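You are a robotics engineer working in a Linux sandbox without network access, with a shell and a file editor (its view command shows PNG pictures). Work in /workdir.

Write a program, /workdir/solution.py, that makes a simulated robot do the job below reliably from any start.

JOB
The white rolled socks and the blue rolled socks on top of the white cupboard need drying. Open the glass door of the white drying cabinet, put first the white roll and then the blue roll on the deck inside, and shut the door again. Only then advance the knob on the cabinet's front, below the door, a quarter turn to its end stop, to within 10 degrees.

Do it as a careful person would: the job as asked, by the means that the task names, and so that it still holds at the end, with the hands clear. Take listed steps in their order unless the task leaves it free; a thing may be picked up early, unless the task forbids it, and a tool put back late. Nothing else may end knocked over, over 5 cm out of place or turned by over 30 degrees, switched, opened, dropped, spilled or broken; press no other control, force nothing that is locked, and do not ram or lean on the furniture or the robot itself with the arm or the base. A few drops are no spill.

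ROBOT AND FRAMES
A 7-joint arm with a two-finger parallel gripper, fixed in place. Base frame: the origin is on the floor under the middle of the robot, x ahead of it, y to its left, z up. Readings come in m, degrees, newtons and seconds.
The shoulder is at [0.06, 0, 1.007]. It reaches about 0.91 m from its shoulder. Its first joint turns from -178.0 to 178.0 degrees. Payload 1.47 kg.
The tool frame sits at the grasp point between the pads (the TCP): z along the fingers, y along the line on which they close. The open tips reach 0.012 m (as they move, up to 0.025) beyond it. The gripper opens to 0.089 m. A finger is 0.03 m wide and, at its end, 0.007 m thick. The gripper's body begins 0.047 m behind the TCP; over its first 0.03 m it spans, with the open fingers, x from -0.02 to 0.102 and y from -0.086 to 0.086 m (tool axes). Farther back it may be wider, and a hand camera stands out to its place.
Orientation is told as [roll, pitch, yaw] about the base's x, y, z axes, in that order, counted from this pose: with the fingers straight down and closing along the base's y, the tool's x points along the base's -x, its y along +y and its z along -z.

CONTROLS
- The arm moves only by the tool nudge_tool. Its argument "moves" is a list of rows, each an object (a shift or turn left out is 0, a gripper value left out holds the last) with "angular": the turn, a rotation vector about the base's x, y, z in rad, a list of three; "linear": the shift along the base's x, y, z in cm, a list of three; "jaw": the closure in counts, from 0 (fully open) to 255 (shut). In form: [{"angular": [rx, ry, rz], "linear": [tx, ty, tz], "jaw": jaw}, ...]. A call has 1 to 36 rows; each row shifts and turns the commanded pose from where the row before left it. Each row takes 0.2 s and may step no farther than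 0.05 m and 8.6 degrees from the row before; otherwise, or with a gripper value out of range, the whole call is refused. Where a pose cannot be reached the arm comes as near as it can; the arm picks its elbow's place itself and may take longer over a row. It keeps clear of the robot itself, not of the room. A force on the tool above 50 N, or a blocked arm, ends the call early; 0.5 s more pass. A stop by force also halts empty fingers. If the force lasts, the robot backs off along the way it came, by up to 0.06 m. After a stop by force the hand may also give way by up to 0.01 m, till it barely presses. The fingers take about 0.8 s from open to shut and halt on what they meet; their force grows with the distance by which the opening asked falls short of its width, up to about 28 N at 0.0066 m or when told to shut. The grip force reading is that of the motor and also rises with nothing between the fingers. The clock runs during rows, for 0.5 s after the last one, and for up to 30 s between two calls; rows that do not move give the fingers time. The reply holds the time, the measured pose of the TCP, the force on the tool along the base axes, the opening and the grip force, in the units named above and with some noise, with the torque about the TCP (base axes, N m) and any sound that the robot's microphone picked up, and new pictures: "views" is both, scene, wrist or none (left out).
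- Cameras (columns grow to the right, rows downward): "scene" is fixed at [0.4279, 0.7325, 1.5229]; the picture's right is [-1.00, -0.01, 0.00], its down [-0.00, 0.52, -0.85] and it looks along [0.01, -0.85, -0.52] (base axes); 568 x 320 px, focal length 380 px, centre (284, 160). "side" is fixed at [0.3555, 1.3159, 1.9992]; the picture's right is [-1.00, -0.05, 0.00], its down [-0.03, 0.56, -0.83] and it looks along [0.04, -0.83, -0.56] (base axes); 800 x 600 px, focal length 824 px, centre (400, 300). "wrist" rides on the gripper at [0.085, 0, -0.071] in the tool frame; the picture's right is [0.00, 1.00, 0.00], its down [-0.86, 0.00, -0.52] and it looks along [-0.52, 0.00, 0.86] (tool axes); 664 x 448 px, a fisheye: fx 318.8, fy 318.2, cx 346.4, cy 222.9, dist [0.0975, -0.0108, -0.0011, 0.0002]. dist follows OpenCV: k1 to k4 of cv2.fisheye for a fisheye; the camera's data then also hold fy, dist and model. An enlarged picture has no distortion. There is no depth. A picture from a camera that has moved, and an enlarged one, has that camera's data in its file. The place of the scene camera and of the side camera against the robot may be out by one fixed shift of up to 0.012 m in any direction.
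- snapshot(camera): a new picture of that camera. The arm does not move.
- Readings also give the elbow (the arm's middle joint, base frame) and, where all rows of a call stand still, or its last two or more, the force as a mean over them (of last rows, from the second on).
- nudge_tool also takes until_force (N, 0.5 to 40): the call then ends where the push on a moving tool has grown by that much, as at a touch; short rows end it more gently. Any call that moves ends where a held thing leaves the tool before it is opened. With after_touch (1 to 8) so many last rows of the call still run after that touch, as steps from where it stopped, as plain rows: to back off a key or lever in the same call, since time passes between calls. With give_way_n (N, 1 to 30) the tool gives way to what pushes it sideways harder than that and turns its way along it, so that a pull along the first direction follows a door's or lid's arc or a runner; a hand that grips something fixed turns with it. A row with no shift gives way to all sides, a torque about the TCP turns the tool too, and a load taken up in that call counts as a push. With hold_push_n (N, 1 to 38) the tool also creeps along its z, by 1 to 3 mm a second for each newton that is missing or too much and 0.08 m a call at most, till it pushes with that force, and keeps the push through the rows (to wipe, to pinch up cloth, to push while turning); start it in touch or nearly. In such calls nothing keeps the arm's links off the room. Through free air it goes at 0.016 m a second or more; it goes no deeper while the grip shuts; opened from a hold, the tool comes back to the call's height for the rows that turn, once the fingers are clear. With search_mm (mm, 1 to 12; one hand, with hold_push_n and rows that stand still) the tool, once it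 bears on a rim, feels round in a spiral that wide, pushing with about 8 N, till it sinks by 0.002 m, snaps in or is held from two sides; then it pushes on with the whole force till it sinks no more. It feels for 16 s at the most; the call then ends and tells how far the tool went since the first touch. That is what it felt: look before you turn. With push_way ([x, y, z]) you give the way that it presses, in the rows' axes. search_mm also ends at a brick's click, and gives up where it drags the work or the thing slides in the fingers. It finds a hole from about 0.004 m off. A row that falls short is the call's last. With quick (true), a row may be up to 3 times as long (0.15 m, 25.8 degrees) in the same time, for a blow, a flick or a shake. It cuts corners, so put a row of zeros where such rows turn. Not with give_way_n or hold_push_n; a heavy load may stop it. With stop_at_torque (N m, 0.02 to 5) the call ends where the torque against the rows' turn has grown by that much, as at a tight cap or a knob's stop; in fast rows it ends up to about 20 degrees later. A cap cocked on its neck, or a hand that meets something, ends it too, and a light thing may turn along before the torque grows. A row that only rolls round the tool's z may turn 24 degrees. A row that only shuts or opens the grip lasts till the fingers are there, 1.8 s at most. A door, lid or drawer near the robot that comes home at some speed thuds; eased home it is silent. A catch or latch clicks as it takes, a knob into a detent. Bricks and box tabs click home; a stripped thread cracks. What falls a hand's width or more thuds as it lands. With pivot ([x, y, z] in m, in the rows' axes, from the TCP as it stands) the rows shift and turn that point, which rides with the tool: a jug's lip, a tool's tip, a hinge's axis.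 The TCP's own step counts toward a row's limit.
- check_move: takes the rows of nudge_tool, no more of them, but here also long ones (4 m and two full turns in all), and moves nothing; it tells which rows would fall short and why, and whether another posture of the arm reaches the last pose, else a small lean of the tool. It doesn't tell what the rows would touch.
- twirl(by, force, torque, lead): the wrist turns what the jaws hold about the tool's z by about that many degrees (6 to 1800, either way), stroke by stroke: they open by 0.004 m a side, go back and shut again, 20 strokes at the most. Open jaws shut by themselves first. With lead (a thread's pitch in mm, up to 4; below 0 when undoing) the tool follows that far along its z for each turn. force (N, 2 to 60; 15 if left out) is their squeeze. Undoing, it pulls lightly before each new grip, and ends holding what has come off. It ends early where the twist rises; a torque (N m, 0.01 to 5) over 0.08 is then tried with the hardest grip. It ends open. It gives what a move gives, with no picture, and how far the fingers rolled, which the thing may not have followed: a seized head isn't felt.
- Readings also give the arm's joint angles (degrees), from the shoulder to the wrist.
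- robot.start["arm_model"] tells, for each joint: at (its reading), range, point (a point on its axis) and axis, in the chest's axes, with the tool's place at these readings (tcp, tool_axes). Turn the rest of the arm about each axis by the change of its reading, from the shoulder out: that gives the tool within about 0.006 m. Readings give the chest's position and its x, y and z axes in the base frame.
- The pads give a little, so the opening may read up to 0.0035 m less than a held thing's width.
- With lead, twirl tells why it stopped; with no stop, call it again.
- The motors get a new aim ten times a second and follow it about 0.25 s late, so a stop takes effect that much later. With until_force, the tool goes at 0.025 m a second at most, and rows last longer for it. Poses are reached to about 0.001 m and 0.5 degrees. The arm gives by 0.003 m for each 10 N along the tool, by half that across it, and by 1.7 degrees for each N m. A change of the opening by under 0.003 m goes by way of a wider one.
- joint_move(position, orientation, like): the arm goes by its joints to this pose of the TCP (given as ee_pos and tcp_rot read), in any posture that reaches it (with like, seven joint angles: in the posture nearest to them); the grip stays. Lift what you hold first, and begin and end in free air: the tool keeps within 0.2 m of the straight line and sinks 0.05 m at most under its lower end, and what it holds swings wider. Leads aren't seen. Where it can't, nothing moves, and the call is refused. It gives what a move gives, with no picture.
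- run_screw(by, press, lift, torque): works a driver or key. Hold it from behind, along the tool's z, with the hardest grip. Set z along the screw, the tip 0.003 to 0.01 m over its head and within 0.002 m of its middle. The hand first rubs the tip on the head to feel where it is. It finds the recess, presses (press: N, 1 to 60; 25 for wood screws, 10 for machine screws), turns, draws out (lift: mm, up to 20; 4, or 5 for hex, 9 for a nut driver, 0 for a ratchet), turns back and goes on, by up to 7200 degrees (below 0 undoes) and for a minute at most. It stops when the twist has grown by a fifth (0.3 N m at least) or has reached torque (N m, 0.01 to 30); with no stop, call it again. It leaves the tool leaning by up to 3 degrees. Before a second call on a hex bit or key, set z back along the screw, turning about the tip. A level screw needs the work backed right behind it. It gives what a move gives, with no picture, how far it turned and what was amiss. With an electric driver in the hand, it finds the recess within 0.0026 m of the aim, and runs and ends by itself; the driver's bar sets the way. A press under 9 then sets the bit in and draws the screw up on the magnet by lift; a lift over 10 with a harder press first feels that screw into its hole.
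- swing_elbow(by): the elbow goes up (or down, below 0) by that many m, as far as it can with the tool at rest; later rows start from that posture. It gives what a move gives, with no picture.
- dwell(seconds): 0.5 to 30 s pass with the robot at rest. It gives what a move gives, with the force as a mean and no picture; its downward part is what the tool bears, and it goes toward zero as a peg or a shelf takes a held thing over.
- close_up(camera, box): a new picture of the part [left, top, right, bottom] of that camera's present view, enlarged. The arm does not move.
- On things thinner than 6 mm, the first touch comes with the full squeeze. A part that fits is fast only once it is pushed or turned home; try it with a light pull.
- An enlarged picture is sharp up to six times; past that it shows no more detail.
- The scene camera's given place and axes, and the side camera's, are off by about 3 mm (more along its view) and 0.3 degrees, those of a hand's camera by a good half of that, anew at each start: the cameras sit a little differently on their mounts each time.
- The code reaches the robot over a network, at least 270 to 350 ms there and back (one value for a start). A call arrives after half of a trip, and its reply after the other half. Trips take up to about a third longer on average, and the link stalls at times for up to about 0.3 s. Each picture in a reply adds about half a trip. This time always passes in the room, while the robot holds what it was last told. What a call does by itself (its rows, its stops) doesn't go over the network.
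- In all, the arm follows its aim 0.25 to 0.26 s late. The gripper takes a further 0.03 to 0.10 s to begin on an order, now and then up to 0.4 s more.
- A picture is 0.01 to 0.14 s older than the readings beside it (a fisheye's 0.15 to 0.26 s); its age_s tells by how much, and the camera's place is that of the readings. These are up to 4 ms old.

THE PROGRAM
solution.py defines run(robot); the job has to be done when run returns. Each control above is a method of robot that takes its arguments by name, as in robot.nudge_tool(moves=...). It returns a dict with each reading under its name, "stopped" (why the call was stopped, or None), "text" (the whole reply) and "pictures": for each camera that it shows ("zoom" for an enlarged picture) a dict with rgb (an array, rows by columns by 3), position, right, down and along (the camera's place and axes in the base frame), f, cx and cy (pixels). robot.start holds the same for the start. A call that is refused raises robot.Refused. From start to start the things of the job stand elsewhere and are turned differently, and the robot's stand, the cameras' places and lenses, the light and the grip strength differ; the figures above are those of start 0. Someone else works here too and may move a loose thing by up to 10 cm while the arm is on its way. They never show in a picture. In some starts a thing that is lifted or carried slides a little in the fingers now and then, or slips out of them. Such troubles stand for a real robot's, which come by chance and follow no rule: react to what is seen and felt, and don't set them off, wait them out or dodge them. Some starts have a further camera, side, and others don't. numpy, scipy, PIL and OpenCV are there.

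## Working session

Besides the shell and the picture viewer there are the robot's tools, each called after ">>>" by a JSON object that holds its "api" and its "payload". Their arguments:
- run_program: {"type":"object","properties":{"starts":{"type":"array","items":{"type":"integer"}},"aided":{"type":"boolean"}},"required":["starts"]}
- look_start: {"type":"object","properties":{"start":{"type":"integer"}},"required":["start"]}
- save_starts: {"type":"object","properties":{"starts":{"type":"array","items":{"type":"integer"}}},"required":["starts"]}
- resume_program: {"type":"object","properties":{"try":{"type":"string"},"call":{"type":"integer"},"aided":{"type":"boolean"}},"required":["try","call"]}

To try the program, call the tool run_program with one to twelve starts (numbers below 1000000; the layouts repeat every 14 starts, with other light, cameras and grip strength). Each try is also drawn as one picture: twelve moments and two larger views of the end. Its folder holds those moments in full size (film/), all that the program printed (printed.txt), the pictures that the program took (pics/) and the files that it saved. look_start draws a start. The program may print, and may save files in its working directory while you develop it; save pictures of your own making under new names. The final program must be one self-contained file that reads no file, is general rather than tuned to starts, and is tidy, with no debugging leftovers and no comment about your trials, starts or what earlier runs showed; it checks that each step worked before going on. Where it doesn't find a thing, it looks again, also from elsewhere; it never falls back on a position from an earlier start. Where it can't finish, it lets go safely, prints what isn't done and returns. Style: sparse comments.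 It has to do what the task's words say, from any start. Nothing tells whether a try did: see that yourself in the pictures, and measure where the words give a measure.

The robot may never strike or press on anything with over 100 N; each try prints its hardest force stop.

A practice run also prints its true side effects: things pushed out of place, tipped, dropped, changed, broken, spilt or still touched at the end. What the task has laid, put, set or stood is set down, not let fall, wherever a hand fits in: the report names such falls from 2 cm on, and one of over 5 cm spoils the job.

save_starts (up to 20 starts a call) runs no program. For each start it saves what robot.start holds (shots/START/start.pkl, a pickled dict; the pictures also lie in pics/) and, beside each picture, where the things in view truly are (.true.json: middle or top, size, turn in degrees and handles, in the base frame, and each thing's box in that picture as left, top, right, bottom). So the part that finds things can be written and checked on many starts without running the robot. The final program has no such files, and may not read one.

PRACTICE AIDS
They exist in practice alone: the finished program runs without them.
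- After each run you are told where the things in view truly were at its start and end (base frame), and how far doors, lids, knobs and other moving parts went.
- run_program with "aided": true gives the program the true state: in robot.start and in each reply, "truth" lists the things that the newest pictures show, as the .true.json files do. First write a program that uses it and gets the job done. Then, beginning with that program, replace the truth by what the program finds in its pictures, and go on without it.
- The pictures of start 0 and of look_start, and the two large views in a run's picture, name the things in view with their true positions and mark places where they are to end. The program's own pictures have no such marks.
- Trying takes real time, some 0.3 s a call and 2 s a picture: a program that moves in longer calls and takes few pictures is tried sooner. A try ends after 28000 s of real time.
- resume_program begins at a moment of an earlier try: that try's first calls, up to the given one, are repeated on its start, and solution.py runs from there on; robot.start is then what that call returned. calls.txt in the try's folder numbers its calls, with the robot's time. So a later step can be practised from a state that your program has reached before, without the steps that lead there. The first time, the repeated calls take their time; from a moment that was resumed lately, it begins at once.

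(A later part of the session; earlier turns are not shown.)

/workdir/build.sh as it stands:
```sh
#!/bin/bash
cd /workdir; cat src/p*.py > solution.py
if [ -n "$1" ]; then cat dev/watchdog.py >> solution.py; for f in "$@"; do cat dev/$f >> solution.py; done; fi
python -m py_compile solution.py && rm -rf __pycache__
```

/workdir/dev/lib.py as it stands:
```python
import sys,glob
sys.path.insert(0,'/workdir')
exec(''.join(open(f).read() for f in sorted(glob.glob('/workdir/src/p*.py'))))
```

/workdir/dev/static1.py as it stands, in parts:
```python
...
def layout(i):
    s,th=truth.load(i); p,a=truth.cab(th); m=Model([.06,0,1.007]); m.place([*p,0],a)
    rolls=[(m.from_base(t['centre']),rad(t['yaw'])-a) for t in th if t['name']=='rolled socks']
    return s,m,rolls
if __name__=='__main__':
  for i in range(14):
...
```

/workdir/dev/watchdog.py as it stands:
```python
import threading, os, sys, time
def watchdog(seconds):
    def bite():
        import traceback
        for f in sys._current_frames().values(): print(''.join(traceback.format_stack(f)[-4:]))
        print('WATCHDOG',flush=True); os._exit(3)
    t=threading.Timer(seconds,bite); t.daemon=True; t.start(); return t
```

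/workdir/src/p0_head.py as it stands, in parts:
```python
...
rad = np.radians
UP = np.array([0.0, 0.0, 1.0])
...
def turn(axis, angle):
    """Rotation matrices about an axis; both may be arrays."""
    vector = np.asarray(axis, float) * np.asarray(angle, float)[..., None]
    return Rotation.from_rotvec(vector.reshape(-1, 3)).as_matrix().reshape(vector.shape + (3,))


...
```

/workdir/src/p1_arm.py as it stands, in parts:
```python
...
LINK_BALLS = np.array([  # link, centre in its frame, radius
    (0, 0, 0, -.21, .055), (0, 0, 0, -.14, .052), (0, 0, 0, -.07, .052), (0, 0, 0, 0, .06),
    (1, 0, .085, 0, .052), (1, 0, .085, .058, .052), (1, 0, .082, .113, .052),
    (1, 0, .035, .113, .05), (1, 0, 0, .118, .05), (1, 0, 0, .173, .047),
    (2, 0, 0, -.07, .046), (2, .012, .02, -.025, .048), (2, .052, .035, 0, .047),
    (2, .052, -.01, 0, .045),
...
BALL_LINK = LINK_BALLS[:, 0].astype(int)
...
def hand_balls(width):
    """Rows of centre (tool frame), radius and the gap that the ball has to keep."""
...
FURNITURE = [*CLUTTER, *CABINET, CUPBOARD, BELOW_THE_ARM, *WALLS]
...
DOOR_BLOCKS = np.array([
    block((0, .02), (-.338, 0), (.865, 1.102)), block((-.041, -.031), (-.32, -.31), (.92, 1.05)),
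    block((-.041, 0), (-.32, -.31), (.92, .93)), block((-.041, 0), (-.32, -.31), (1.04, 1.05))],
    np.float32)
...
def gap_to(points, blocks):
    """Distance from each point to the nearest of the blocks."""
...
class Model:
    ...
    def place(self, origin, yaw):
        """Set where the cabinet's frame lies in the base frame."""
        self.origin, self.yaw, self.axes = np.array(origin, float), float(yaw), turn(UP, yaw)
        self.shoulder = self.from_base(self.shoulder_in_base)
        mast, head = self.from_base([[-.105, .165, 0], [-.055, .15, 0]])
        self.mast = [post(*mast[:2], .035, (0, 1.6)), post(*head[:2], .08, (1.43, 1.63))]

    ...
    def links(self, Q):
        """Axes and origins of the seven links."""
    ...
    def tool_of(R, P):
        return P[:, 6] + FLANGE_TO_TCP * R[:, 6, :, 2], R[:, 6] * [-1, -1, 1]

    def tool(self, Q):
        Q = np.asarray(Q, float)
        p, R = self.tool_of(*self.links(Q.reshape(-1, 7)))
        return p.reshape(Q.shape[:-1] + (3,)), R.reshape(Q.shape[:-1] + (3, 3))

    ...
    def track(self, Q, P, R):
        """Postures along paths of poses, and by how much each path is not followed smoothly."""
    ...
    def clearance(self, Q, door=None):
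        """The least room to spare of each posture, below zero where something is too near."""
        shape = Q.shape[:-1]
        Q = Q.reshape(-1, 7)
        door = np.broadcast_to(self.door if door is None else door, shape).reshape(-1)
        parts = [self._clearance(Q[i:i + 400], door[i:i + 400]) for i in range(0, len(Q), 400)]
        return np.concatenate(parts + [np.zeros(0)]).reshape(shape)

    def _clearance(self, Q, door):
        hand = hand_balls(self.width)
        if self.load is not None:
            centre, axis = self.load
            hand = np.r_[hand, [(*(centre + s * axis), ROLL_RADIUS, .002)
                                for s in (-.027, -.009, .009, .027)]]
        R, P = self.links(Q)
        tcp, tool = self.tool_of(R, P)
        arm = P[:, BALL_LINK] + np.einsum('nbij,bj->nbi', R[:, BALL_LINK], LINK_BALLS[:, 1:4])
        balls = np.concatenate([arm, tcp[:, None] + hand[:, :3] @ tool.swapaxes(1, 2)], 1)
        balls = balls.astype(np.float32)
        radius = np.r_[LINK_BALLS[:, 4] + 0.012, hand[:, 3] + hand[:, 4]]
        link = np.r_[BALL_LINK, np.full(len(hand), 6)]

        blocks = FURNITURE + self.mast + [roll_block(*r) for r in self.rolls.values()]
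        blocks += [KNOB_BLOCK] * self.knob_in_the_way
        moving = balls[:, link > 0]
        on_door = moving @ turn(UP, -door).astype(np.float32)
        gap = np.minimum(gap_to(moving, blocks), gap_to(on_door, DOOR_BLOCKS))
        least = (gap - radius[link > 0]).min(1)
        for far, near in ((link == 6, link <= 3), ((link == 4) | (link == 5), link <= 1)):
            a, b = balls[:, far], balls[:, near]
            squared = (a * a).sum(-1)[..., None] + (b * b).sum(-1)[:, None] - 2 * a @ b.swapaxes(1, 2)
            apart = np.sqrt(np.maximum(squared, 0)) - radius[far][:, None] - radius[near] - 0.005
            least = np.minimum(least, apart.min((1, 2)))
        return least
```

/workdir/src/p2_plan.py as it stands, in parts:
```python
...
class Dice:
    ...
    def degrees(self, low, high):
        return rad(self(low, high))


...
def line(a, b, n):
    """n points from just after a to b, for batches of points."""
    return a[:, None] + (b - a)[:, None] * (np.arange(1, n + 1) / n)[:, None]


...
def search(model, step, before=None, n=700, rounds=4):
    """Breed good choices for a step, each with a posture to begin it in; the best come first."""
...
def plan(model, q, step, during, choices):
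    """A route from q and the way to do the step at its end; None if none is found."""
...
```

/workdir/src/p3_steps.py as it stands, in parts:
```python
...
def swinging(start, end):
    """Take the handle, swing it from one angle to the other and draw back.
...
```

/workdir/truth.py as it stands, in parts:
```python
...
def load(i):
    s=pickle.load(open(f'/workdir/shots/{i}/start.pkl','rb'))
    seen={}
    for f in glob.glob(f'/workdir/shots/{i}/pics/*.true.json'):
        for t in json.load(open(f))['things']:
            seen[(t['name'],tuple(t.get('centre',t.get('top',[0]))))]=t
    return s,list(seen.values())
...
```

>>> {"api": "resume_program", "payload": {"try": "008_start11", "call": 83, "aided": true}}

```text
start 11: the program ran to its end; ended at 273 s after 3 calls; force stops 0; side effects: none; picture: runs/010_start11/film.png
truly, at the start (base frame, m): shoe dryer door middle [0.601, -0.432, 0.985], turned to 0.0 degrees (shut 0.0, open 110.0); rolled socks middle [0.629, 0.091, 0.83], turned 3.0 degrees; shoe dryer top [0.778, -0.42, 0.864], turned -90.0 degrees; rolled socks middle [0.628, -0.07, 0.83], turned -26.0 degrees; shoe dryer knob middle [0.586, -0.493, 0.829], turned to 0.0 degrees (shut 0.0, open 90.0)
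truly, at the end (base frame, m): shoe dryer door middle [0.417, -0.206, 0.985], turned to 106.0 degrees (shut 0.0, open 110.0); rolled socks middle [0.704, -0.49, 0.894], turned -19.0 degrees; shoe dryer top [0.778, -0.42, 0.864], turned -90.0 degrees; rolled socks middle [0.705, -0.382, 0.894], turned 9.0 degrees; shoe dryer knob middle [0.586, -0.493, 0.829], turned to 0.0 degrees (shut 0.0, open 90.0)
truly, parts that move: shoe dryer door turns from 0 (shut) to 110 (open) degrees: 0 at the start, 0 to 106 on the way, 106 at the end; shoe dryer knob turns from 0 (shut) to 90 (open) degrees: 0 at the start, 0 to 0 on the way, 0 at the end
[-53.2, -47.6, 35.1, 134.7, -1.3, 84.6, -94.9] [0.3163, -0.107, 1.073] [0.1, -26.6, -112.3] [0.1, 0.5, 0.9] None
[('dryer door', 106.0, [0.417, -0.206, 0.985]), ('dryer', None, None), ('dryer knob', 0.0, [0.586, -0.493, 0.829])]
```

>>> {"api": "resume_program", "payload": {"try": "008_start11", "call": 84, "aided": true}}

```text
start 11: the program ran to its end; ended at 283 s after 3 calls; force stops 0; side effects: shoe dryer was pushed out of place; picture: runs/011_start11/film.png
truly, at the start (base frame, m): shoe dryer door middle [0.601, -0.432, 0.985], turned to 0.0 degrees (shut 0.0, open 110.0); rolled socks middle [0.629, 0.091, 0.83], turned 3.0 degrees; shoe dryer top [0.778, -0.42, 0.864], turned -90.0 degrees; rolled socks middle [0.628, -0.07, 0.83], turned -26.0 degrees; shoe dryer knob middle [0.586, -0.493, 0.829], turned to 0.0 degrees (shut 0.0, open 90.0)
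truly, at the end (base frame, m): shoe dryer door middle [0.259, -0.228, 0.956], turned to 110.0 degrees (shut 0.0, open 110.0); rolled socks middle [0.611, -0.434, 0.893], turned -3.0 degrees; shoe dryer top [0.671, -0.35, 0.864], turned -74.0 degrees; rolled socks middle [0.578, -0.325, 0.887], turned 29.0 degrees; shoe dryer knob middle [0.509, -0.475, 0.824], turned to 0.0 degrees (shut 0.0, open 90.0)
truly, parts that move: shoe dryer door turns from 0 (shut) to 110 (open) degrees: 0 at the start, 0 to 110 on the way, 110 at the end; shoe dryer knob turns from 0 (shut) to 90 (open) degrees: 0 at the start, 0 to 0 on the way, 0 at the end
[-70.2, -38.6, 35.6, 111.0, 0.2, 108.8, -84.0] [0.289, -0.1169, 1.1621] [-4.6, -21.7, -137.3] [0.1, 0.6, 1.1] None
[('dryer door', 110.0, [0.259, -0.228, 0.956]), ('dryer', None, None), ('dryer knob', 0.0, [0.509, -0.475, 0.824])]
```

```bash
cd /workdir && ls runs | tail -3; for r in 009 010 011; do ls runs/${r}_start11/pics | tr '\n' ' '; done; python - <<'EOF'
from PIL import Image
import glob
M=Image.new('RGB',(568*3,320+384))
for k,r in enumerate(('009','010','011')):
    f=sorted(glob.glob(f'runs/{r}_start11/pics/*scene.png'))[-1]; M.paste(Image.open(f).convert('RGB').resize((568,320)),(568*k,0))
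    f=sorted(glob.glob(f'runs/{r}_start11/pics/*wrist.png'))[-1]; M.paste(Image.open(f).convert('RGB').resize((568,384)),(568*k,320))
M.save('t.png')
EOF
```

```text
009_start11
010_start11
011_start11
112_scene.json 112_scene.png 113_wrist.json 113_wrist.png 114_scene.json 114_scene.png 114_scene.json 114_scene.png 115_wrist.json 115_wrist.png 116_scene.json 116_scene.png 115_scene.json 115_scene.png 116_wrist.json 116_wrist.png 117_scene.json 117_scene.png 
```

View /workdir/t.png

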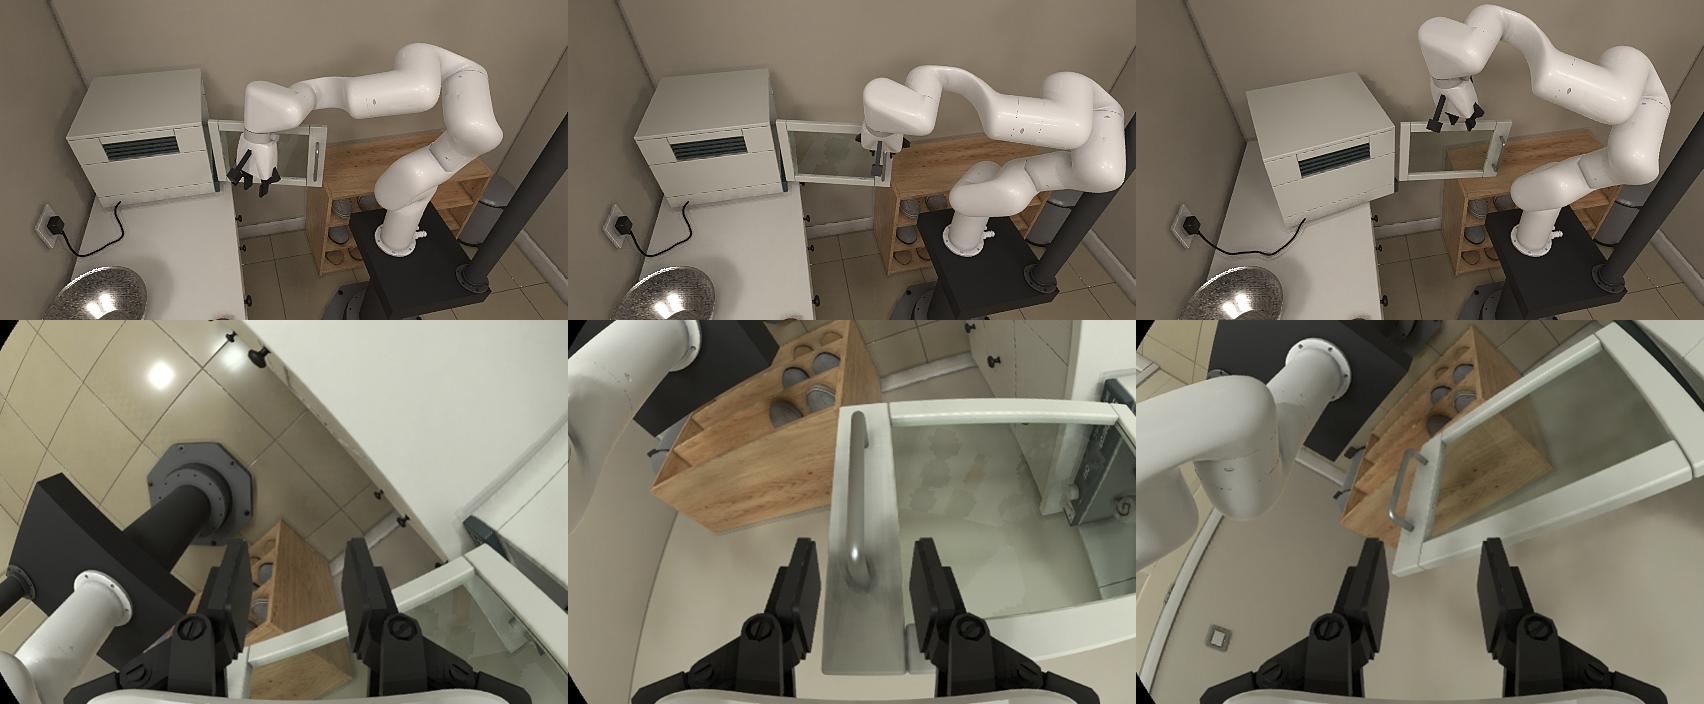

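```bash
cd /workdir/dev && cat > why11.py <<'EOF'
from static1 import *
s,m,rolls=layout(11); m.place([0.595,-0.253,0],.001); m.door=rad(106); m.width=.042
m.rolls={'w':(np.array([.106,-.241,.893]),-.3),'b':(np.array([.112,-.134,.893]),.17)}
q=rad([-53.2,-47.6,35.1,134.7,-1.3,84.6,-94.9]); print('clear',m.clearance(q[None]),m.tool(q)[0])
step=swinging(m.door,rad(60))
for k in range(25):
    ch=search(m,step,m); f=plan(m,q,step,m,ch)
    if f is None: print('none'); continue
    P,R,w=f; path,_=m.track(q[None],P[None],R[None]); Q=np.r_[q[None],path[0]]
    dense=line(Q[:-1],Q[1:],8).reshape(-1,7); c=m.clearance(dense)
    print(len(P),'step max %.3f'%np.linalg.norm(np.diff(P,axis=0),axis=1).max(),'len %.2f'%np.linalg.norm(np.diff(P,axis=0),axis=1).sum(),'coarse %.3f dense %.3f'%(m.clearance(Q).min(),c.min()),'ext',P.min(0),P.max(0),'q',np.degrees(Q[-1]).round())
EOF
timeout 400 python why11.py
```

```text
clear [-0.03] [-0.279  0.146  1.073]
50 step max 0.015 len 0.45 coarse -0.030 dense -0.029 ext [-0.339  0.101  1.068] [-0.267  0.188  1.262] q [-70. -40.  50. 125.  -1.  94. -74.]
49 step max 0.028 len 0.68 coarse -0.030 dense -0.029 ext [-0.38  -0.003  1.075] [-0.243  0.216  1.29 ] q [-66. -39.  43. 125.   1.  94. -74.]
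47 step max 0.018 len 0.36 coarse -0.030 dense -0.029 ext [-0.277  0.141  1.074] [-0.205  0.226  1.185] q [-67. -41.  44. 126.   1.  93. -77.]
63 step max 0.022 len 0.77 coarse -0.030 dense -0.030 ext [-0.271  0.026  1.075] [-0.068  0.206  1.309] q [-64. -38.  42. 125.  -0.  93. -73.]
55 step max 0.018 len 0.55 coarse -0.030 dense -0.029 ext [-0.296  0.141  0.963] [-0.256  0.385  1.076] q [-63. -39.  40. 126.   0.  93. -75.]
51 step max 0.022 len 0.63 coarse -0.030 dense -0.029 ext [-0.275  0.003  1.069] [-0.21   0.261  1.227] q [-68. -38.  48. 124.  -2.  94. -71.]
47 step max 0.021 len 0.53 coarse -0.030 dense -0.029 ext [-0.307  0.029  1.002] [-0.191  0.205  1.147] q [-64. -39.  38. 125.   3.  93. -75.]
43 step max 0.008 len 0.23 coarse -0.030 dense -0.030 ext [-0.291  0.103  1.056] [-0.229  0.141  1.147] q [-65. -40.  41. 126.   1.  93. -75.]
54 step max 0.031 len 0.87 coarse -0.030 dense -0.029 ext [-0.342 -0.02   0.895] [-0.194  0.247  1.197] q [-120.   51.  140.  125.  -40.  116.  -30.]
40 step max 0.011 len 0.25 coarse -0.030 dense -0.030 ext [-0.291  0.138  1.06 ] [-0.275  0.223  1.139] q [-65. -41.  39. 126.   3.  93. -78.]
50 step max 0.018 len 0.42 coarse -0.030 dense -0.029 ext [-0.277  0.138  0.934] [-0.176  0.233  1.077] q [-64. -37.  40. 124.   1.  94. -71.]
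none
34 step max 0.028 len 0.37 coarse -0.030 dense -0.029 ext [-0.273  0.086  1.073] [-0.135  0.145  1.17 ] q [-65. -40.  44. 126.  -1.  93. -75.]
64 step max 0.010 len 0.31 coarse -0.030 dense -0.030 ext [-0.349  0.124  1.076] [-0.273  0.145  1.199] q [-66. -41.  42. 126.   2.  93. -77.]
54 step max 0.022 len 0.49 coarse -0.030 dense -0.029 ext [-0.306  0.016  1.078] [-0.204  0.14   1.24 ] q [-65. -40.  40. 126.   2.  93. -76.]
59 step max 0.016 len 0.61 coarse -0.030 dense -0.030 ext [-0.274  0.05   1.077] [-0.219  0.15   1.357] q [-63. -39.  40. 126.   1.  93. -74.]
46 step max 0.015 len 0.50 coarse -0.030 dense -0.029 ext [-0.334  0.081  0.951] [-0.271  0.231  1.132] q [-69. -41.  45. 125.   2.  94. -76.]
43 step max 0.015 len 0.40 coarse -0.030 dense -0.029 ext [-0.313  0.137  1.073] [-0.206  0.178  1.228] q [-64. -39.  44. 125.  -2.  93. -74.]
69 step max 0.015 len 0.63 coarse -0.030 dense -0.030 ext [-0.273  0.063  1.076] [-0.19   0.205  1.329] q [-68. -40.  43. 125.   2.  94. -75.]
50 step max 0.018 len 0.52 coarse -0.030 dense -0.029 ext [-0.319  0.139  0.866] [-0.263  0.206  1.093] q [-64. -38.  40. 125.   1.  94. -72.]
58 step max 0.022 len 0.73 coarse -0.030 dense -0.029 ext [-0.27   0.071  1.074] [-0.049  0.204  1.277] q [-66. -38.  44. 124.   0.  94. -73.]
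51 step max 0.022 len 0.97 coarse -0.030 dense -0.030 ext [-0.277  0.13   1.047] [-0.002  0.404  1.249] q [-66. -42.  37. 126.   6.  93. -80.]
68 step max 0.035 len 0.60 coarse -0.030 dense -0.029 ext [-0.318 -0.091  1.074] [-0.227  0.142  1.239] q [-63. -38.  42. 125.  -1.  93. -73.]
45 step max 0.015 len 0.53 coarse -0.030 dense -0.030 ext [-0.274  0.133  1.075] [-0.246  0.241  1.307] q [-64. -39.  41. 125.   0.  93. -75.]
63 step max 0.011 len 0.29 coarse -0.030 dense -0.029 ext [-0.276  0.143  1.005] [-0.24   0.25   1.072] q [-69. -39.  47. 124.  -0.  95. -72.]
```

```bash
cd /workdir/dev && cat > why12.py <<'EOF'
from static1 import *
def why(m,q):
    hand=hand_balls(m.width); R,P=m.links(q[None]); tcp,tool=m.tool_of(R,P)
    arm=P[:,BALL_LINK]+np.einsum('nbij,bj->nbi',R[:,BALL_LINK],LINK_BALLS[:,1:4])
    balls=np.concatenate([arm,tcp[:,None]+hand[:,:3]@tool.swapaxes(1,2)],1)[0]
    radius=np.r_[LINK_BALLS[:,4]+.012,hand[:,3]+hand[:,4]]; link=np.r_[BALL_LINK,np.full(len(hand),6)]
    out=[]
    for n,b in [(f'furn{i}',b) for i,b in enumerate(FURNITURE)]+[(f'mast{i}',b) for i,b in enumerate(m.mast)]:
        g=gap_to(balls,[b])-radius+9*(link==0); i=g.argmin(); out.append((round(float(g[i]),3),n,int(i),int(link[i]),balls[i]))
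    g=gap_to(balls@turn(UP,-m.door),DOOR_BLOCKS)-radius+9*(link==0); i=g.argmin(); out.append((round(float(g[i]),3),'door',int(i),int(link[i]),balls[i]))
    print(sorted(out,key=lambda o:o[0])[:3],m.clearance(q[None]))
if __name__=='__main__':
    s,m,rolls=layout(11); m.place([0.595,-0.253,0],.001); m.door=rad(106); m.width=.042
    why(m,rad([-53.2,-47.6,35.1,134.7,-1.3,84.6,-94.9])); why(m,rad([-71.7,-22.1,51.0,124.9,28.2,67.7,-79.4])); print(m.mast)
EOF
timeout 60 python why12.py
```

```text
[(-0.03, 'mast0', 11, 2, array([-0.635,  0.427,  1.186])), (0.013, 'door', 42, 6, array([-0.309,  0.138,  1.06 ])), (0.036, 'mast1', 17, 3, array([-0.566,  0.34 ,  1.338]))] [-0.03]
[(0.067, 'mast0', 11, 2, array([-0.548,  0.363,  1.252])), (0.068, 'door', 54, 6, array([-0.147,  0.133,  1.108])), (0.087, 'mast1', 14, 3, array([-0.54 ,  0.298,  1.306]))] [0.067]
[[np.float64(-0.6995816500696959), np.float64(0.41869979088335085), np.float64(0.8), 0, 0, np.float64(0.8), 0.0, 0.035], [np.float64(-0.6495966750671939), np.float64(0.4036497983916835), np.float64(1.5299999999999998), 0, 0, np.float64(0.09999999999999998), 0.0, 0.08]]
```

```bash
cd /workdir && for s in 0 2 3 4 5 7 8 9 10 11 12 13; do f=runs/008_start$s/log.txt; echo "== $s: $(grep -E 'hinge err' $f | sed 's/.*hinge/hinge/') fit $(grep cabinet_pose $f | sed 's/.*\] //') | noroute $(grep -c 'NO ROUTE' $f) noway $(grep -c 'NO WAY' $f) broke $(grep -c 'broke off' $f) picks $(grep -c 'travel grasping' $f) | door $(grep -B1 door_angle $f | grep -v '^--' | sed -E 's/.*truth door ([-0-9.]+).*/\1/; s/.*door_angle ([-0-9.]+) ([0-9.]+)/\1(\2)/' | head -16 | paste - - | tr '\t\n' '> ')"; done; grep -h "F [1-9][0-9]\." runs/008_start*/log.txt | cut -c1-70; grep -H TOOL runs/008_start*/log.txt | sed -E 's/runs.008_start([0-9]+).*TOOL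 (\[[^]]*\]).*/\1 \2/' | paste - - - - 
```

```text
== 0: hinge err [-0.001  0.001  0.   ] yaw 0.10 fit 62.904) | noroute 0 noway 0 broke 1 picks 2 | door 0.0>1.2(16.6) 60.0>60.0(29.6) 60.0>60.3(29.7) 106.3>105.8(30.2) 106.3>105.8(29.8) 59.9>60.0(29.9) 59.9>60.0(28.9) 0.0>0.0(19.1) 
== 2: hinge err [ 0.001 -0.001  0.   ] yaw 45.17 fit 59.245) | noroute 0 noway 0 broke 0 picks 2 | door 0.0>-0.2(31.4) 60.0>59.8(36.8) 60.0>59.5(30.2) 105.9>105.5(29.1) 105.9>105.8(30.1) 60.5>60.5(31.0) 60.5>61.0(20.7) 0.0>0.5(16.0) 
== 3: hinge err [-0.003  0.002  0.   ] yaw -0.39 fit 56.243) | noroute 0 noway 0 broke 0 picks 2 | door 0.0>-0.5(30.3) 60.0>59.5(35.3) 60.0>60.0(28.5) 106.2>105.8(27.1) 106.2>105.8(26.1) 59.8>60.0(28.7) 59.8>59.8(32.2) 0.0>-0.5(21.6) 
== 4: hinge err [ 0.002 -0.002  0.   ] yaw 90.17 fit 47.263) | noroute 3 noway 0 broke 0 picks 3 | door 0.0>-0.5(24.6) 60.3>59.5(36.8) 60.3>58.0(28.0) 106.2>104.2(24.8) 106.2>104.5(25.8) 60.2>58.2(27.1) 60.2>59.8(34.5) 0.0>-0.2(20.2) 
== 5: hinge err [-0.004 -0.001  0.   ] yaw -0.21 fit 52.244) | noroute 0 noway 0 broke 0 picks 2 | door 0.0>-0.2(30.0) 60.9>60.0(32.4) 60.9>60.0(26.6) 107.3>106.2(26.0) 107.3>106.5(24.6) 61.6>61.5(26.6) 61.6>60.0(19.6) 0.0>-0.5(19.0) 
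== 7: hinge err [0. 0. 0.] yaw 90.05 fit 56.333) | noroute 3 noway 0 broke 0 picks 3 | door 0.0>-0.5(17.8) 60.2>60.0(30.2) 60.2>59.5(29.8) 105.6>105.0(30.9) 105.6>105.2(30.1) 59.5>58.5(29.4) 59.5>59.3(30.0) 0.0>-0.5(22.6) 
== 8: hinge err [-0.006  0.002  0.   ] yaw -0.00 fit 55.756) | noroute 0 noway 0 broke 0 picks 2 | door 0.0>0.2(23.7) 60.3>60.3(28.9) 60.3>61.8(22.9) 107.5>107.5(18.0) 107.5>107.8(19.7) 61.2>63.0(24.2) 61.2>59.3(16.9) 59.9>58.8(17.1) 
== 9: hinge err [-0.002  0.003  0.   ] yaw 45.00 fit 59.129) | noroute 0 noway 0 broke 0 picks 2 | door 0.0>-0.5(30.7) 59.7>60.0(36.3) 59.7>61.0(29.3) 106.1>107.3(23.7) 106.1>107.5(23.1) 60.1>61.8(28.6) 60.1>60.3(35.7) 0.0>-0.8(31.5) 
== 10: hinge err [-0.002 -0.001  0.   ] yaw 44.33 fit 58.084) | noroute 3 noway 0 broke 0 picks 2 | door 0.0>-1.0(26.8) 60.2>59.0(26.4) 60.2>58.5(29.8) 107.0>105.2(23.8) 107.0>106.8(21.1) 60.7>59.3(30.2) 60.7>59.3(31.7) 0.0>-1.2(28.7) 
== 11: hinge err [-0.001  0.003  0.   ] yaw 0.06 fit 60.164) | noroute 0 noway 0 broke 1 picks 2 | door 0.0>-0.2(26.0) 59.8>60.0(34.8) 59.8>61.3(27.4) 106.0>106.5(25.4) 110.0>99.5(6.1) 110.0>99.5(6.1) 110.0>39.0(6.0) 110.0>39.2(5.9) 
== 12: hinge err [-0. -0.  0.] yaw 45.09 fit 49.732) | noroute 0 noway 0 broke 0 picks 2 | door 0.0>-0.5(17.3) 59.6>59.3(29.4) 59.6>59.0(29.4) 106.2>105.2(25.5) 106.2>105.2(29.9) 59.9>59.0(30.0) 59.9>59.5(32.3) 0.0>-0.5(23.4) 
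== 13: hinge err [-0.001 -0.     0.   ] yaw 44.83 fit 61.154) | noroute 0 noway 0 broke 0 picks 3 | door 0.0>-0.5(31.2) 60.1>59.5(31.3) 60.1>61.3(28.3) 106.0>105.8(20.6) 106.0>105.8(24.3) 60.0>60.5(26.3) 60.0>59.3(33.4) 0.0>-0.8(30.3) 
  # 83 t 244.6 F 18.9 w 0.0097 None []
  # 84 t 247.2 F 14.7 w 0.0097 None []
0 [ 0.005 -0.001  0.02 ]	0 [ 0.004 -0.001  0.02 ]	0 [0.004 0.003 0.026]	0 [0.004 0.002 0.027]
10 [ 0.003 -0.004  0.024]	10 [ 0.002 -0.004  0.023]	10 [ 0.018 -0.01   0.039]	10 [ 0.018 -0.01   0.039]
10 [ 0.019 -0.01   0.038]	11 [ 0.001 -0.     0.02 ]	11 [0.   0.   0.02]	11 [ 0.006 -0.002  0.029]
11 [ 0.005 -0.001  0.028]	12 [ 0.007 -0.002  0.026]	12 [ 0.007 -0.001  0.026]	12 [ 0.003 -0.006  0.029]
12 [ 0.003 -0.005  0.029]	13 [ 0.007 -0.003  0.02 ]	13 [ 0.005 -0.003  0.02 ]	13 [ 0.012 -0.009  0.038]
13 [ 0.013 -0.009  0.039]	2 [ 0.001 -0.001  0.018]	2 [ 0.001 -0.001  0.018]	2 [-0.001  0.     0.015]
2 [-0.001 -0.     0.016]	3 [ 0.004 -0.     0.019]	3 [0.003 0.    0.019]	3 [0.004 0.002 0.025]
3 [0.003 0.003 0.025]	4 [0.008 0.003 0.032]	4 [0.008 0.001 0.035]	4 [0.001 0.001 0.021]
4 [0.015 0.004 0.043]	4 [0.014 0.002 0.046]	5 [ 0.008 -0.004  0.022]	5 [ 0.008 -0.004  0.022]
5 [-0.002  0.     0.02 ]	5 [-0.002 -0.     0.02 ]	7 [0.002 0.002 0.024]	7 [0.002 0.002 0.024]
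7 [ 0.001 -0.     0.018]	7 [ 0.001 -0.001  0.02 ]	8 [ 0.006 -0.001  0.02 ]	8 [ 0.006 -0.001  0.02 ]
8 [ 0.011 -0.001  0.022]	8 [ 0.01  -0.002  0.022]	9 [-0.003  0.     0.021]	9 [-0.005 -0.     0.021]
9 [ 0.009 -0.005  0.041]	9 [ 0.008 -0.006  0.041]		
```

```bash
cd /workdir && for s in 4 10; do echo == $s; awk '/^stow white/{f=1} /^swing_door 0/{f=0} f' runs/008_start$s/log.txt | grep -v -E "jaws|see_roll|between" | sed -E 's/ \| (knob|drawer|fan|door|needle) [-0-9.]+//g; s/; the commanded.*//; s/the force on the tool changed by as much as was asked/TOUCH/; s/ +/ /g; s/\[0.085, 0.07, 0.059\]//' | cut -c1-150; done;  for s in 7 13; do echo == $s; grep -E "ROUTE|travel|see_roll" runs/008_start$s/log.txt | sed -E 's/ +/ /g' | cut -c1-80 | sed -n '5,16p'; done
```

```text
== 4
stow white @ 37
 pick white ((18 40) 24) @ 37
 -> travel grasping m = way q [ 59 41 47 97 -77 104 138]
 # 42 truth door 106.2 | roll [0.009 0.098 0.83 ] 68 | roll [0.163 0.074 0.83 ] -37
 . fit_roll ([0.005 0.1 0.83 ] 1.177 0.953 1.026)
 # 45 truth door 106.2 | roll [0.009 0.098 0.83 ] 68 | roll [0.163 0.074 0.83 ] -37
 . fit_roll ([0.005 0.1 0.83 ] 1.150 0.929 1.035)
 # 48 truth door 106.2 | roll [0.003 0.086 0.887] 69 TOOL [0.008 0.003 0.032]  | roll [0.163 0.074 0.83 ] -37
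 -> pick = True load ([ 0.004 -0. 0.023] [0.471 0. 0.882])
 set_down white Job @ 48
 # 52 truth door 106.2 | roll [-0.015 -0.223 0.928] -23 TOOL [0.008 0.001 0.035]  | roll [0.163 0.074 0.83 ] -37
 -> travel stowing m = way q [-19 55 67 109 9 -5 -64]
 # 54 t 174.6 F 1.4 w 0.0412 stopped in row 4: TOUCH
 -> set_down = True 
 find_roll white @ 57
 # 58 truth door 106.2 | roll [ 0.113 -0.244 0.894] -21 | roll [0.163 0.074 0.83 ] -37
 . fit_roll ([ 0.107 -0.247 0.893] -0.354 0.942 1.021)
stow blue @ 59
 pick blue ((18 40) 24) @ 59
 -> travel grasping m = way q [ 71 30 12 124 39 -43 -24]
 # 63 truth door 106.2 | roll [ 0.113 -0.244 0.894] -21 | roll [0.163 0.074 0.83 ] -37
 . fit_roll ([0.166 0.076 0.83 ] -0.635 0.929 1.020)
 # 66 truth door 106.2 | roll [ 0.113 -0.244 0.894] -21 | roll [0.163 0.074 0.83 ] -37
 . fit_roll ([0.166 0.075 0.83 ] -0.679 0.930 1.020)
 # 69 truth door 106.2 | roll [ 0.113 -0.244 0.894] -21 | roll [0.172 0.073 0.885] -33 TOOL [0.001 0.001 0.021] 
 -> pick = True load ([-0.001 0. 0.017] [0.473 0. 0.881])
 set_down blue Job @ 69
 # 70 t 216.0 F 2.3 w 0.0 stopped in row 24: the held thing left the tool
 !! travel Slipped()
 !! set_down Slipped()
 find_roll blue @ 71
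 # 72 truth door 106.2 | roll [ 0.113 -0.244 0.894] -21 | roll [0.223 0.243 0.831] -16
 . fit_roll ([0.225 0.247 0.83 ] -0.268 0.981 1.018)
 pick blue ((18 40) 24) @ 73
 -> travel grasping m = way q [ 68 33 9 135 -14 -54 4]
 # 76 truth door 106.2 | roll [ 0.113 -0.244 0.894] -21 | roll [0.223 0.243 0.831] -16
 . fit_roll ([0.226 0.247 0.83 ] -0.286 0.940 1.020)
 # 79 truth door 106.2 | roll [ 0.113 -0.244 0.894] -21 | roll [0.223 0.243 0.831] -16
 . fit_roll ([0.227 0.246 0.83 ] -0.270 0.967 1.029)
 # 82 truth door 106.2 | roll [ 0.113 -0.244 0.894] -21 | roll [0.23 0.248 0.892] -15 TOOL [0.015 0.004 0.043] 
 -> pick = True load ([0.012 0. 0.036] [0.409 0. 0.913])
 set_down blue Job @ 82
 # 86 truth door 106.2 | roll [ 0.113 -0.244 0.894] -21 | roll [-0.018 -0.153 0.938] 14 TOOL [0.014 0.002 0.046] 
 -> travel stowing m = way q [ -9 49 45 86 45 58 -113]
 # 88 t 273.5 F 0.9 w 0.0413 stopped in row 6: TOUCH
 -> set_down = True 
 find_roll blue @ 91
 # 92 truth door 106.2 | roll [ 0.113 -0.244 0.894] -21 | roll [ 0.108 -0.121 0.894] 16
 . fit_roll ([ 0.107 -0.116 0.893] 0.281 0.892 1.020)
== 10
stow white @ 36
 pick white ((18 40) 24) @ 36
 -> travel grasping m = way q [ 26 25 23 109 78 21 -117]
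 # 40 truth door 107.0 | roll [0.003 0.298 0.83 ] 61 | roll [0.207 0.194 0.83 ] 35
 . fit_roll ([0.001 0.297 0.83 ] 1.051 0.961 1.030)
 # 43 truth door 107.0 | roll [0.003 0.298 0.83 ] 61 | roll [0.207 0.194 0.83 ] 35
 . fit_roll ([-0. 0.297 0.83 ] 1.035 0.962 1.034)
 # 46 truth door 107.0 | roll [0.006 0.305 0.887] 64 TOOL [ 0.003 -0.004 0.024]  | roll [0.207 0.194 0.83 ] 35
 -> pick = True load ([-0.002 -0. 0.018] [ 0.642 -0. 0.767])
 set_down white Job @ 46
 # 50 truth door 107.0 | roll [-0.024 -0.199 0.914] -4 TOOL [ 0.002 -0.004 0.023]  | roll [0.207 0.194 0.83 ] 35
 -> travel stowing m = way q [ -8 43 26 92 1 -2 -16]
 # 52 t 157.4 F 0.7 w 0.0501 stopped in row 6: TOUCH
 -> set_down = True 
 find_roll white @ 55
 # 56 truth door 107.0 | roll [ 0.102 -0.198 0.894] -3 | roll [0.207 0.194 0.83 ] 35
 . fit_roll ([ 0.101 -0.195 0.893] -0.077 0.959 1.027)
stow blue @ 57
 pick blue ((18 40) 24) @ 57
 -> travel grasping m = way q [ 69 64 -52 69 112 39 -79]
 # 63 truth door 107.0 | roll [ 0.102 -0.198 0.894] -3 | roll [0.207 0.194 0.83 ] 35
 . fit_roll ([0.209 0.189 0.83 ] 0.627 0.943 1.022)
 # 66 truth door 107.0 | roll [ 0.102 -0.198 0.894] -3 | roll [0.207 0.194 0.83 ] 35
 . fit_roll ([0.209 0.19 0.83 ] 0.621 0.966 1.031)
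 # 69 truth door 107.0 | roll [ 0.102 -0.198 0.894] -3 | roll [0.173 0.189 0.886] 43 TOOL [ 0.018 -0.01 0.039] 
 -> pick = True load ([ 0.016 -0. 0.036] [ 0.547 -0. 0.837])
 set_down blue Job @ 69
 . plan NO ROUTE
 . plan NO ROUTE
 . plan NO ROUTE
 # 72 truth door 107.0 | roll [ 0.102 -0.198 0.894] -3 | roll [-0.292 0.414 1.266] 66 TOOL [ 0.018 -0.01 0.039] 
 -> travel resting = way q [ 79 -31 -8 109 1 62 -8]
 # 76 truth door 107.0 | roll [ 0.102 -0.198 0.894] -3 | roll [-0.029 -0.076 0.946] 50 TOOL [ 0.019 -0.01 0.038] 
 -> travel stowing m = way q [ 23 32 -16 92 81 50 -107]
 # 78 t 255.6 F 0.4 w 0.0465 stopped in row 6: TOUCH
 -> set_down = True 
 find_roll blue @ 81
 # 82 truth door 107.0 | roll [ 0.102 -0.198 0.894] -3 | roll [ 0.086 -0.074 0.894] 50
 . fit_roll ([ 0.089 -0.077 0.893] 0.842 0.930 1.018)
== 7
 -> travel swinging = way q [ 45 31 -34 79 65 66 -87]
 -> travel swinging = way q [ 72 -45 -40 135 -37 59 -156]
 -> travel grasping m = way q [ 81 7 -11 142 131 46 -139]
 -> see_roll white = True [0.166 0.222 0.83 ] -2
 -> travel stowing m = way q [ 50 32 -35 103 97 76 -123]
 -> see_roll white = True [ 0.117 -0.228 0.893] -8
 -> travel grasping m = way q [ 80 19 -12 112 59 70 -130]
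 -> see_roll blue = True [0.062 0.339 0.83 ] 78
 -> travel grasping m = way q [ 78 17 -9 114 56 76 -134]
 -> see_roll blue = True [0.062 0.339 0.83 ] 79
 -> travel stowing m = way q [ 52 24 -29 108 74 72 -123]
 -> see_roll blue = True [ 0.103 -0.12 0.893] 17
== 13
 -> travel swinging = way q [-46 72 73 84 -32 4 -38]
 -> travel swinging = way q [ 12 -23 -2 146 -78 20 -88]
 -> travel grasping m = way q [ 61 53 -36 72 97 60 -110]
 -> see_roll white = True [0.106 0.3 0.83 ] 77
 -> travel stowing m = way q [-24 55 44 90 -19 -5 -18]
 -> see_roll white = True [ 0.091 -0.221 0.893] 7
 -> travel grasping m = way q [ 68 64 -35 79 18 -19 4]
 -> see_roll blue = True [0.215 0.222 0.83 ] 19
 -> travel grasping m = way q [ 64 58 -22 77 22 -15 -7]
 -> see_roll blue = True [0.214 0.221 0.83 ] 19
 -> travel stowing m = way q [-39 54 66 109 4 -8 -53]
 -> see_roll blue = True [ 0.088 -0.105 0.893] 24
```

```bash
cd /workdir && for s in 0 2 3 4 5 7 8 9 10 12 13; do echo "$s: $(tail -14 runs/008_start$s/calls.txt | awk '{printf "%s:%s%s ", $1,$2,substr($4,1,1)}')"; done; cat shots/8/pics/000_wrist.true.json | python -c "
import json,sys
d=json.load(sys.stdin)
print(d.keys())
for t in d['things']:
    if 'dry' in t['name'] or 'damp' in t['name']: print(t)"
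cat > dev/t_peek2.py <<'EOF'

def run(robot):
    wd=watchdog(200)
    for k in range(2):
        r=robot.dwell(seconds=30); print(r['text'][-300:].replace('\n','; '))
    wd.cancel()
EOF
./build.sh t_peek2.py
```

```text
0: 111:356.5n 112:362.4n 113:363.7n 114:366.4n 115:369.0n 116:371.7n 117:374.3n 118:377.0n 119:378.2n 120:380.0n 121:380.4s 122:380.9c 123:389.8n 124:393.0n 
2: 109:335.5n 110:341.4n 111:342.8n 112:345.4n 113:348.1n 114:350.7n 115:353.3n 116:355.3n 117:356.6n 118:358.1n 119:358.5s 120:359.0c 121:368.0n 122:372.0n 
3: 113:360.5n 114:366.5n 115:367.8n 116:370.4n 117:373.2n 118:375.9n 119:378.6n 120:381.0n 121:382.3n 122:384.1n 123:384.6s 124:385.1c 125:394.1n 126:399.0n 
4: 125:399.0n 126:405.0n 127:406.5n 128:409.3n 129:412.0n 130:414.7n 131:417.4n 132:419.8n 133:421.2n 134:422.9n 135:423.3s 136:423.8c 137:432.7n 138:435.8n 
5: 111:342.3n 112:348.4n 113:349.9n 114:352.5n 115:355.1n 116:357.8n 117:360.5n 118:362.8n 119:364.0n 120:365.7n 121:366.0s 122:366.6c 123:375.6n 124:378.3n 
7: 115:349.1n 116:354.9n 117:356.1n 118:358.7n 119:361.3n 120:363.9n 121:366.5n 122:368.5n 123:369.7n 124:371.4n 125:371.7s 126:372.1c 127:381.1n 128:382.5n 
8: 126:368.7n 127:374.5n 128:376.0n 129:378.6n 130:381.2n 131:383.8n 132:386.5n 133:388.5n 134:389.7n 135:391.3n 136:391.7s 137:392.1c 138:401.0n 139:406.0n 
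9: 106:314.8n 107:320.7n 108:322.2n 109:324.9n 110:327.5n 111:330.2n 112:332.9n 113:335.0n 114:336.7n 115:338.6n 116:338.9s 117:339.5c 118:348.5n 119:352.0n 
10: 112:347.9n 113:353.8n 114:355.3n 115:357.9n 116:360.6n 117:363.2n 118:365.9n 119:368.0n 120:369.6n 121:371.3n 122:371.6s 123:372.2c 124:380.9n 125:384.6n 
12: 111:346.2n 112:352.1n 113:353.4n 114:356.0n 115:358.7n 116:361.5n 117:364.2n 118:366.2n 119:367.5n 120:369.2n 121:369.6s 122:370.2c 123:379.1n 124:382.4n 
13: 115:357.4n 116:364.1n 117:365.4n 118:368.0n 119:370.7n 120:373.4n 121:376.1n 122:378.2n 123:379.5n 124:381.3n 125:381.7s 126:382.3c 127:391.2n 128:394.7n 
dict_keys(['time_s', 'things'])
{'name': 'shoe dryer door', 'centre': [0.651, -0.432, 0.985], 'handles': [[0.608, -0.565, 0.985]], 'moves': 'turns', 'axis': [0.0, 0.0, -1.0], 'pivot': [0.644, -0.25, 0.98], 'now': 0.0, 'shut_open': [0.0, 110.0], 'box': [-46, 252, 181, 402]}
{'name': 'shoe dryer', 'top': [0.828, -0.42, 0.864], 'size': [0.3, 0.316], 'yaw': -90.0}
{'name': 'shoe dryer knob', 'centre': [0.636, -0.493, 0.829], 'handles': [[0.635, -0.493, 0.829]], 'moves': 'turns', 'axis': [1.0, 0.0, 0.0], 'pivot': [0.644, -0.493, 0.829], 'now': 0.0, 'shut_open': [0.0, 90.0], 'box': [70, 241, 86, 256]}
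```

>>> {"api": "resume_program", "payload": {"try": "008_start0", "call": 122, "aided": true}}

```text
start 0: the program ran to its end; ended at 443 s after 2 calls; force stops 0; side effects: none; picture: runs/012_start0/film.png
truly, at the start (base frame, m): shoe dryer door middle [0.601, -0.382, 0.985], turned to 0.0 degrees (shut 0.0, open 110.0); rolled socks middle [0.603, 0.128, 0.83], turned 43.0 degrees; rolled socks middle [0.657, -0.002, 0.83], turned -45.0 degrees; shoe dryer knob middle [0.586, -0.443, 0.829], turned to 0.0 degrees (shut 0.0, open 90.0); shoe drying cabinet middle [0.782, -0.37, 0.951], turned -90.0 degrees
truly, at the end (base frame, m): shoe dryer door middle [0.601, -0.382, 0.985], turned to 0.0 degrees (shut 0.0, open 110.0); rolled socks middle [0.706, -0.448, 0.894], turned -22.0 degrees; rolled socks middle [0.704, -0.34, 0.894], turned -9.0 degrees; shoe dryer knob middle [0.586, -0.443, 0.829], turned to 90.0 degrees (shut 0.0, open 90.0); dampness needle middle [0.592, -0.498, 0.833], turned to -0.0 degrees (shut 0.0, open 64.0); top right shoe care cupboard drawer middle [0.717, -0.39, 0.63], slid to 0.0 (shut 0.0, open 0.348); shoe drying cabinet middle [0.782, -0.37, 0.951], turned -90.0 degrees
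truly, parts that move: shoe dryer door turns from 0 (shut) to 110 (open) degrees: 0 at the start, 0 to 106.3 on the way, 0 at the end; shoe dryer knob turns from 0 (shut) to 90 (open) degrees: 0 at the start, 0 to 90 on the way, 90 at the end; top right shoe care cupboard drawer slides from 0 (shut) to 348 (open) mm: 0 at the start, 0 to 0 on the way, 0 at the end; top left shoe care cupboard drawer slides from 0 (shut) to 348 (open) mm: 0 at the start, 0 to 0 on the way, 0 at the end; shoe care cupboard door turns from 0 (shut) to 108 (open) degrees: 0 at the start, 0 to 0 on the way, 0 at the end; dampness needle turns from 0 (shut) to 64 (open) degrees: -0 at the start, -0 to -0 on the way, -0 at the end
-1.1]; mean force: [-0.02, -0.02, 0.03]; torque: [0.05, -0.01, 0.0]; gripper_width: 0.0396; grip_force: 0.1; joint angles: [58.7, -95.5, -101.5, 103.2, -17.9, 32.1, -38.1]; elbow: [-0.0455, -0.274, 0.969]; chest position: [0.0, 0.0001, 1.0069]; chest axes: [[1.0, 0.0, 0.0], [0.0, 1.0, 0.0], [0.0, 0.0, 1.0]]
, -0.5]; mean force: [0.0, 0.05, 0.0]; torque: [0.02, -0.02, -0.01]; gripper_width: 0.0396; grip_force: 0.2; joint angles: [58.7, -95.5, -101.5, 103.2, -17.9, 32.1, -38.1]; elbow: [-0.0455, -0.274, 0.969]; chest position: [0.0, 0.0001, 1.0069]; chest axes: [[1.0, 0.0, 0.0], [0.0, 1.0, 0.0], [0.0, 0.0, 1.0]]
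```

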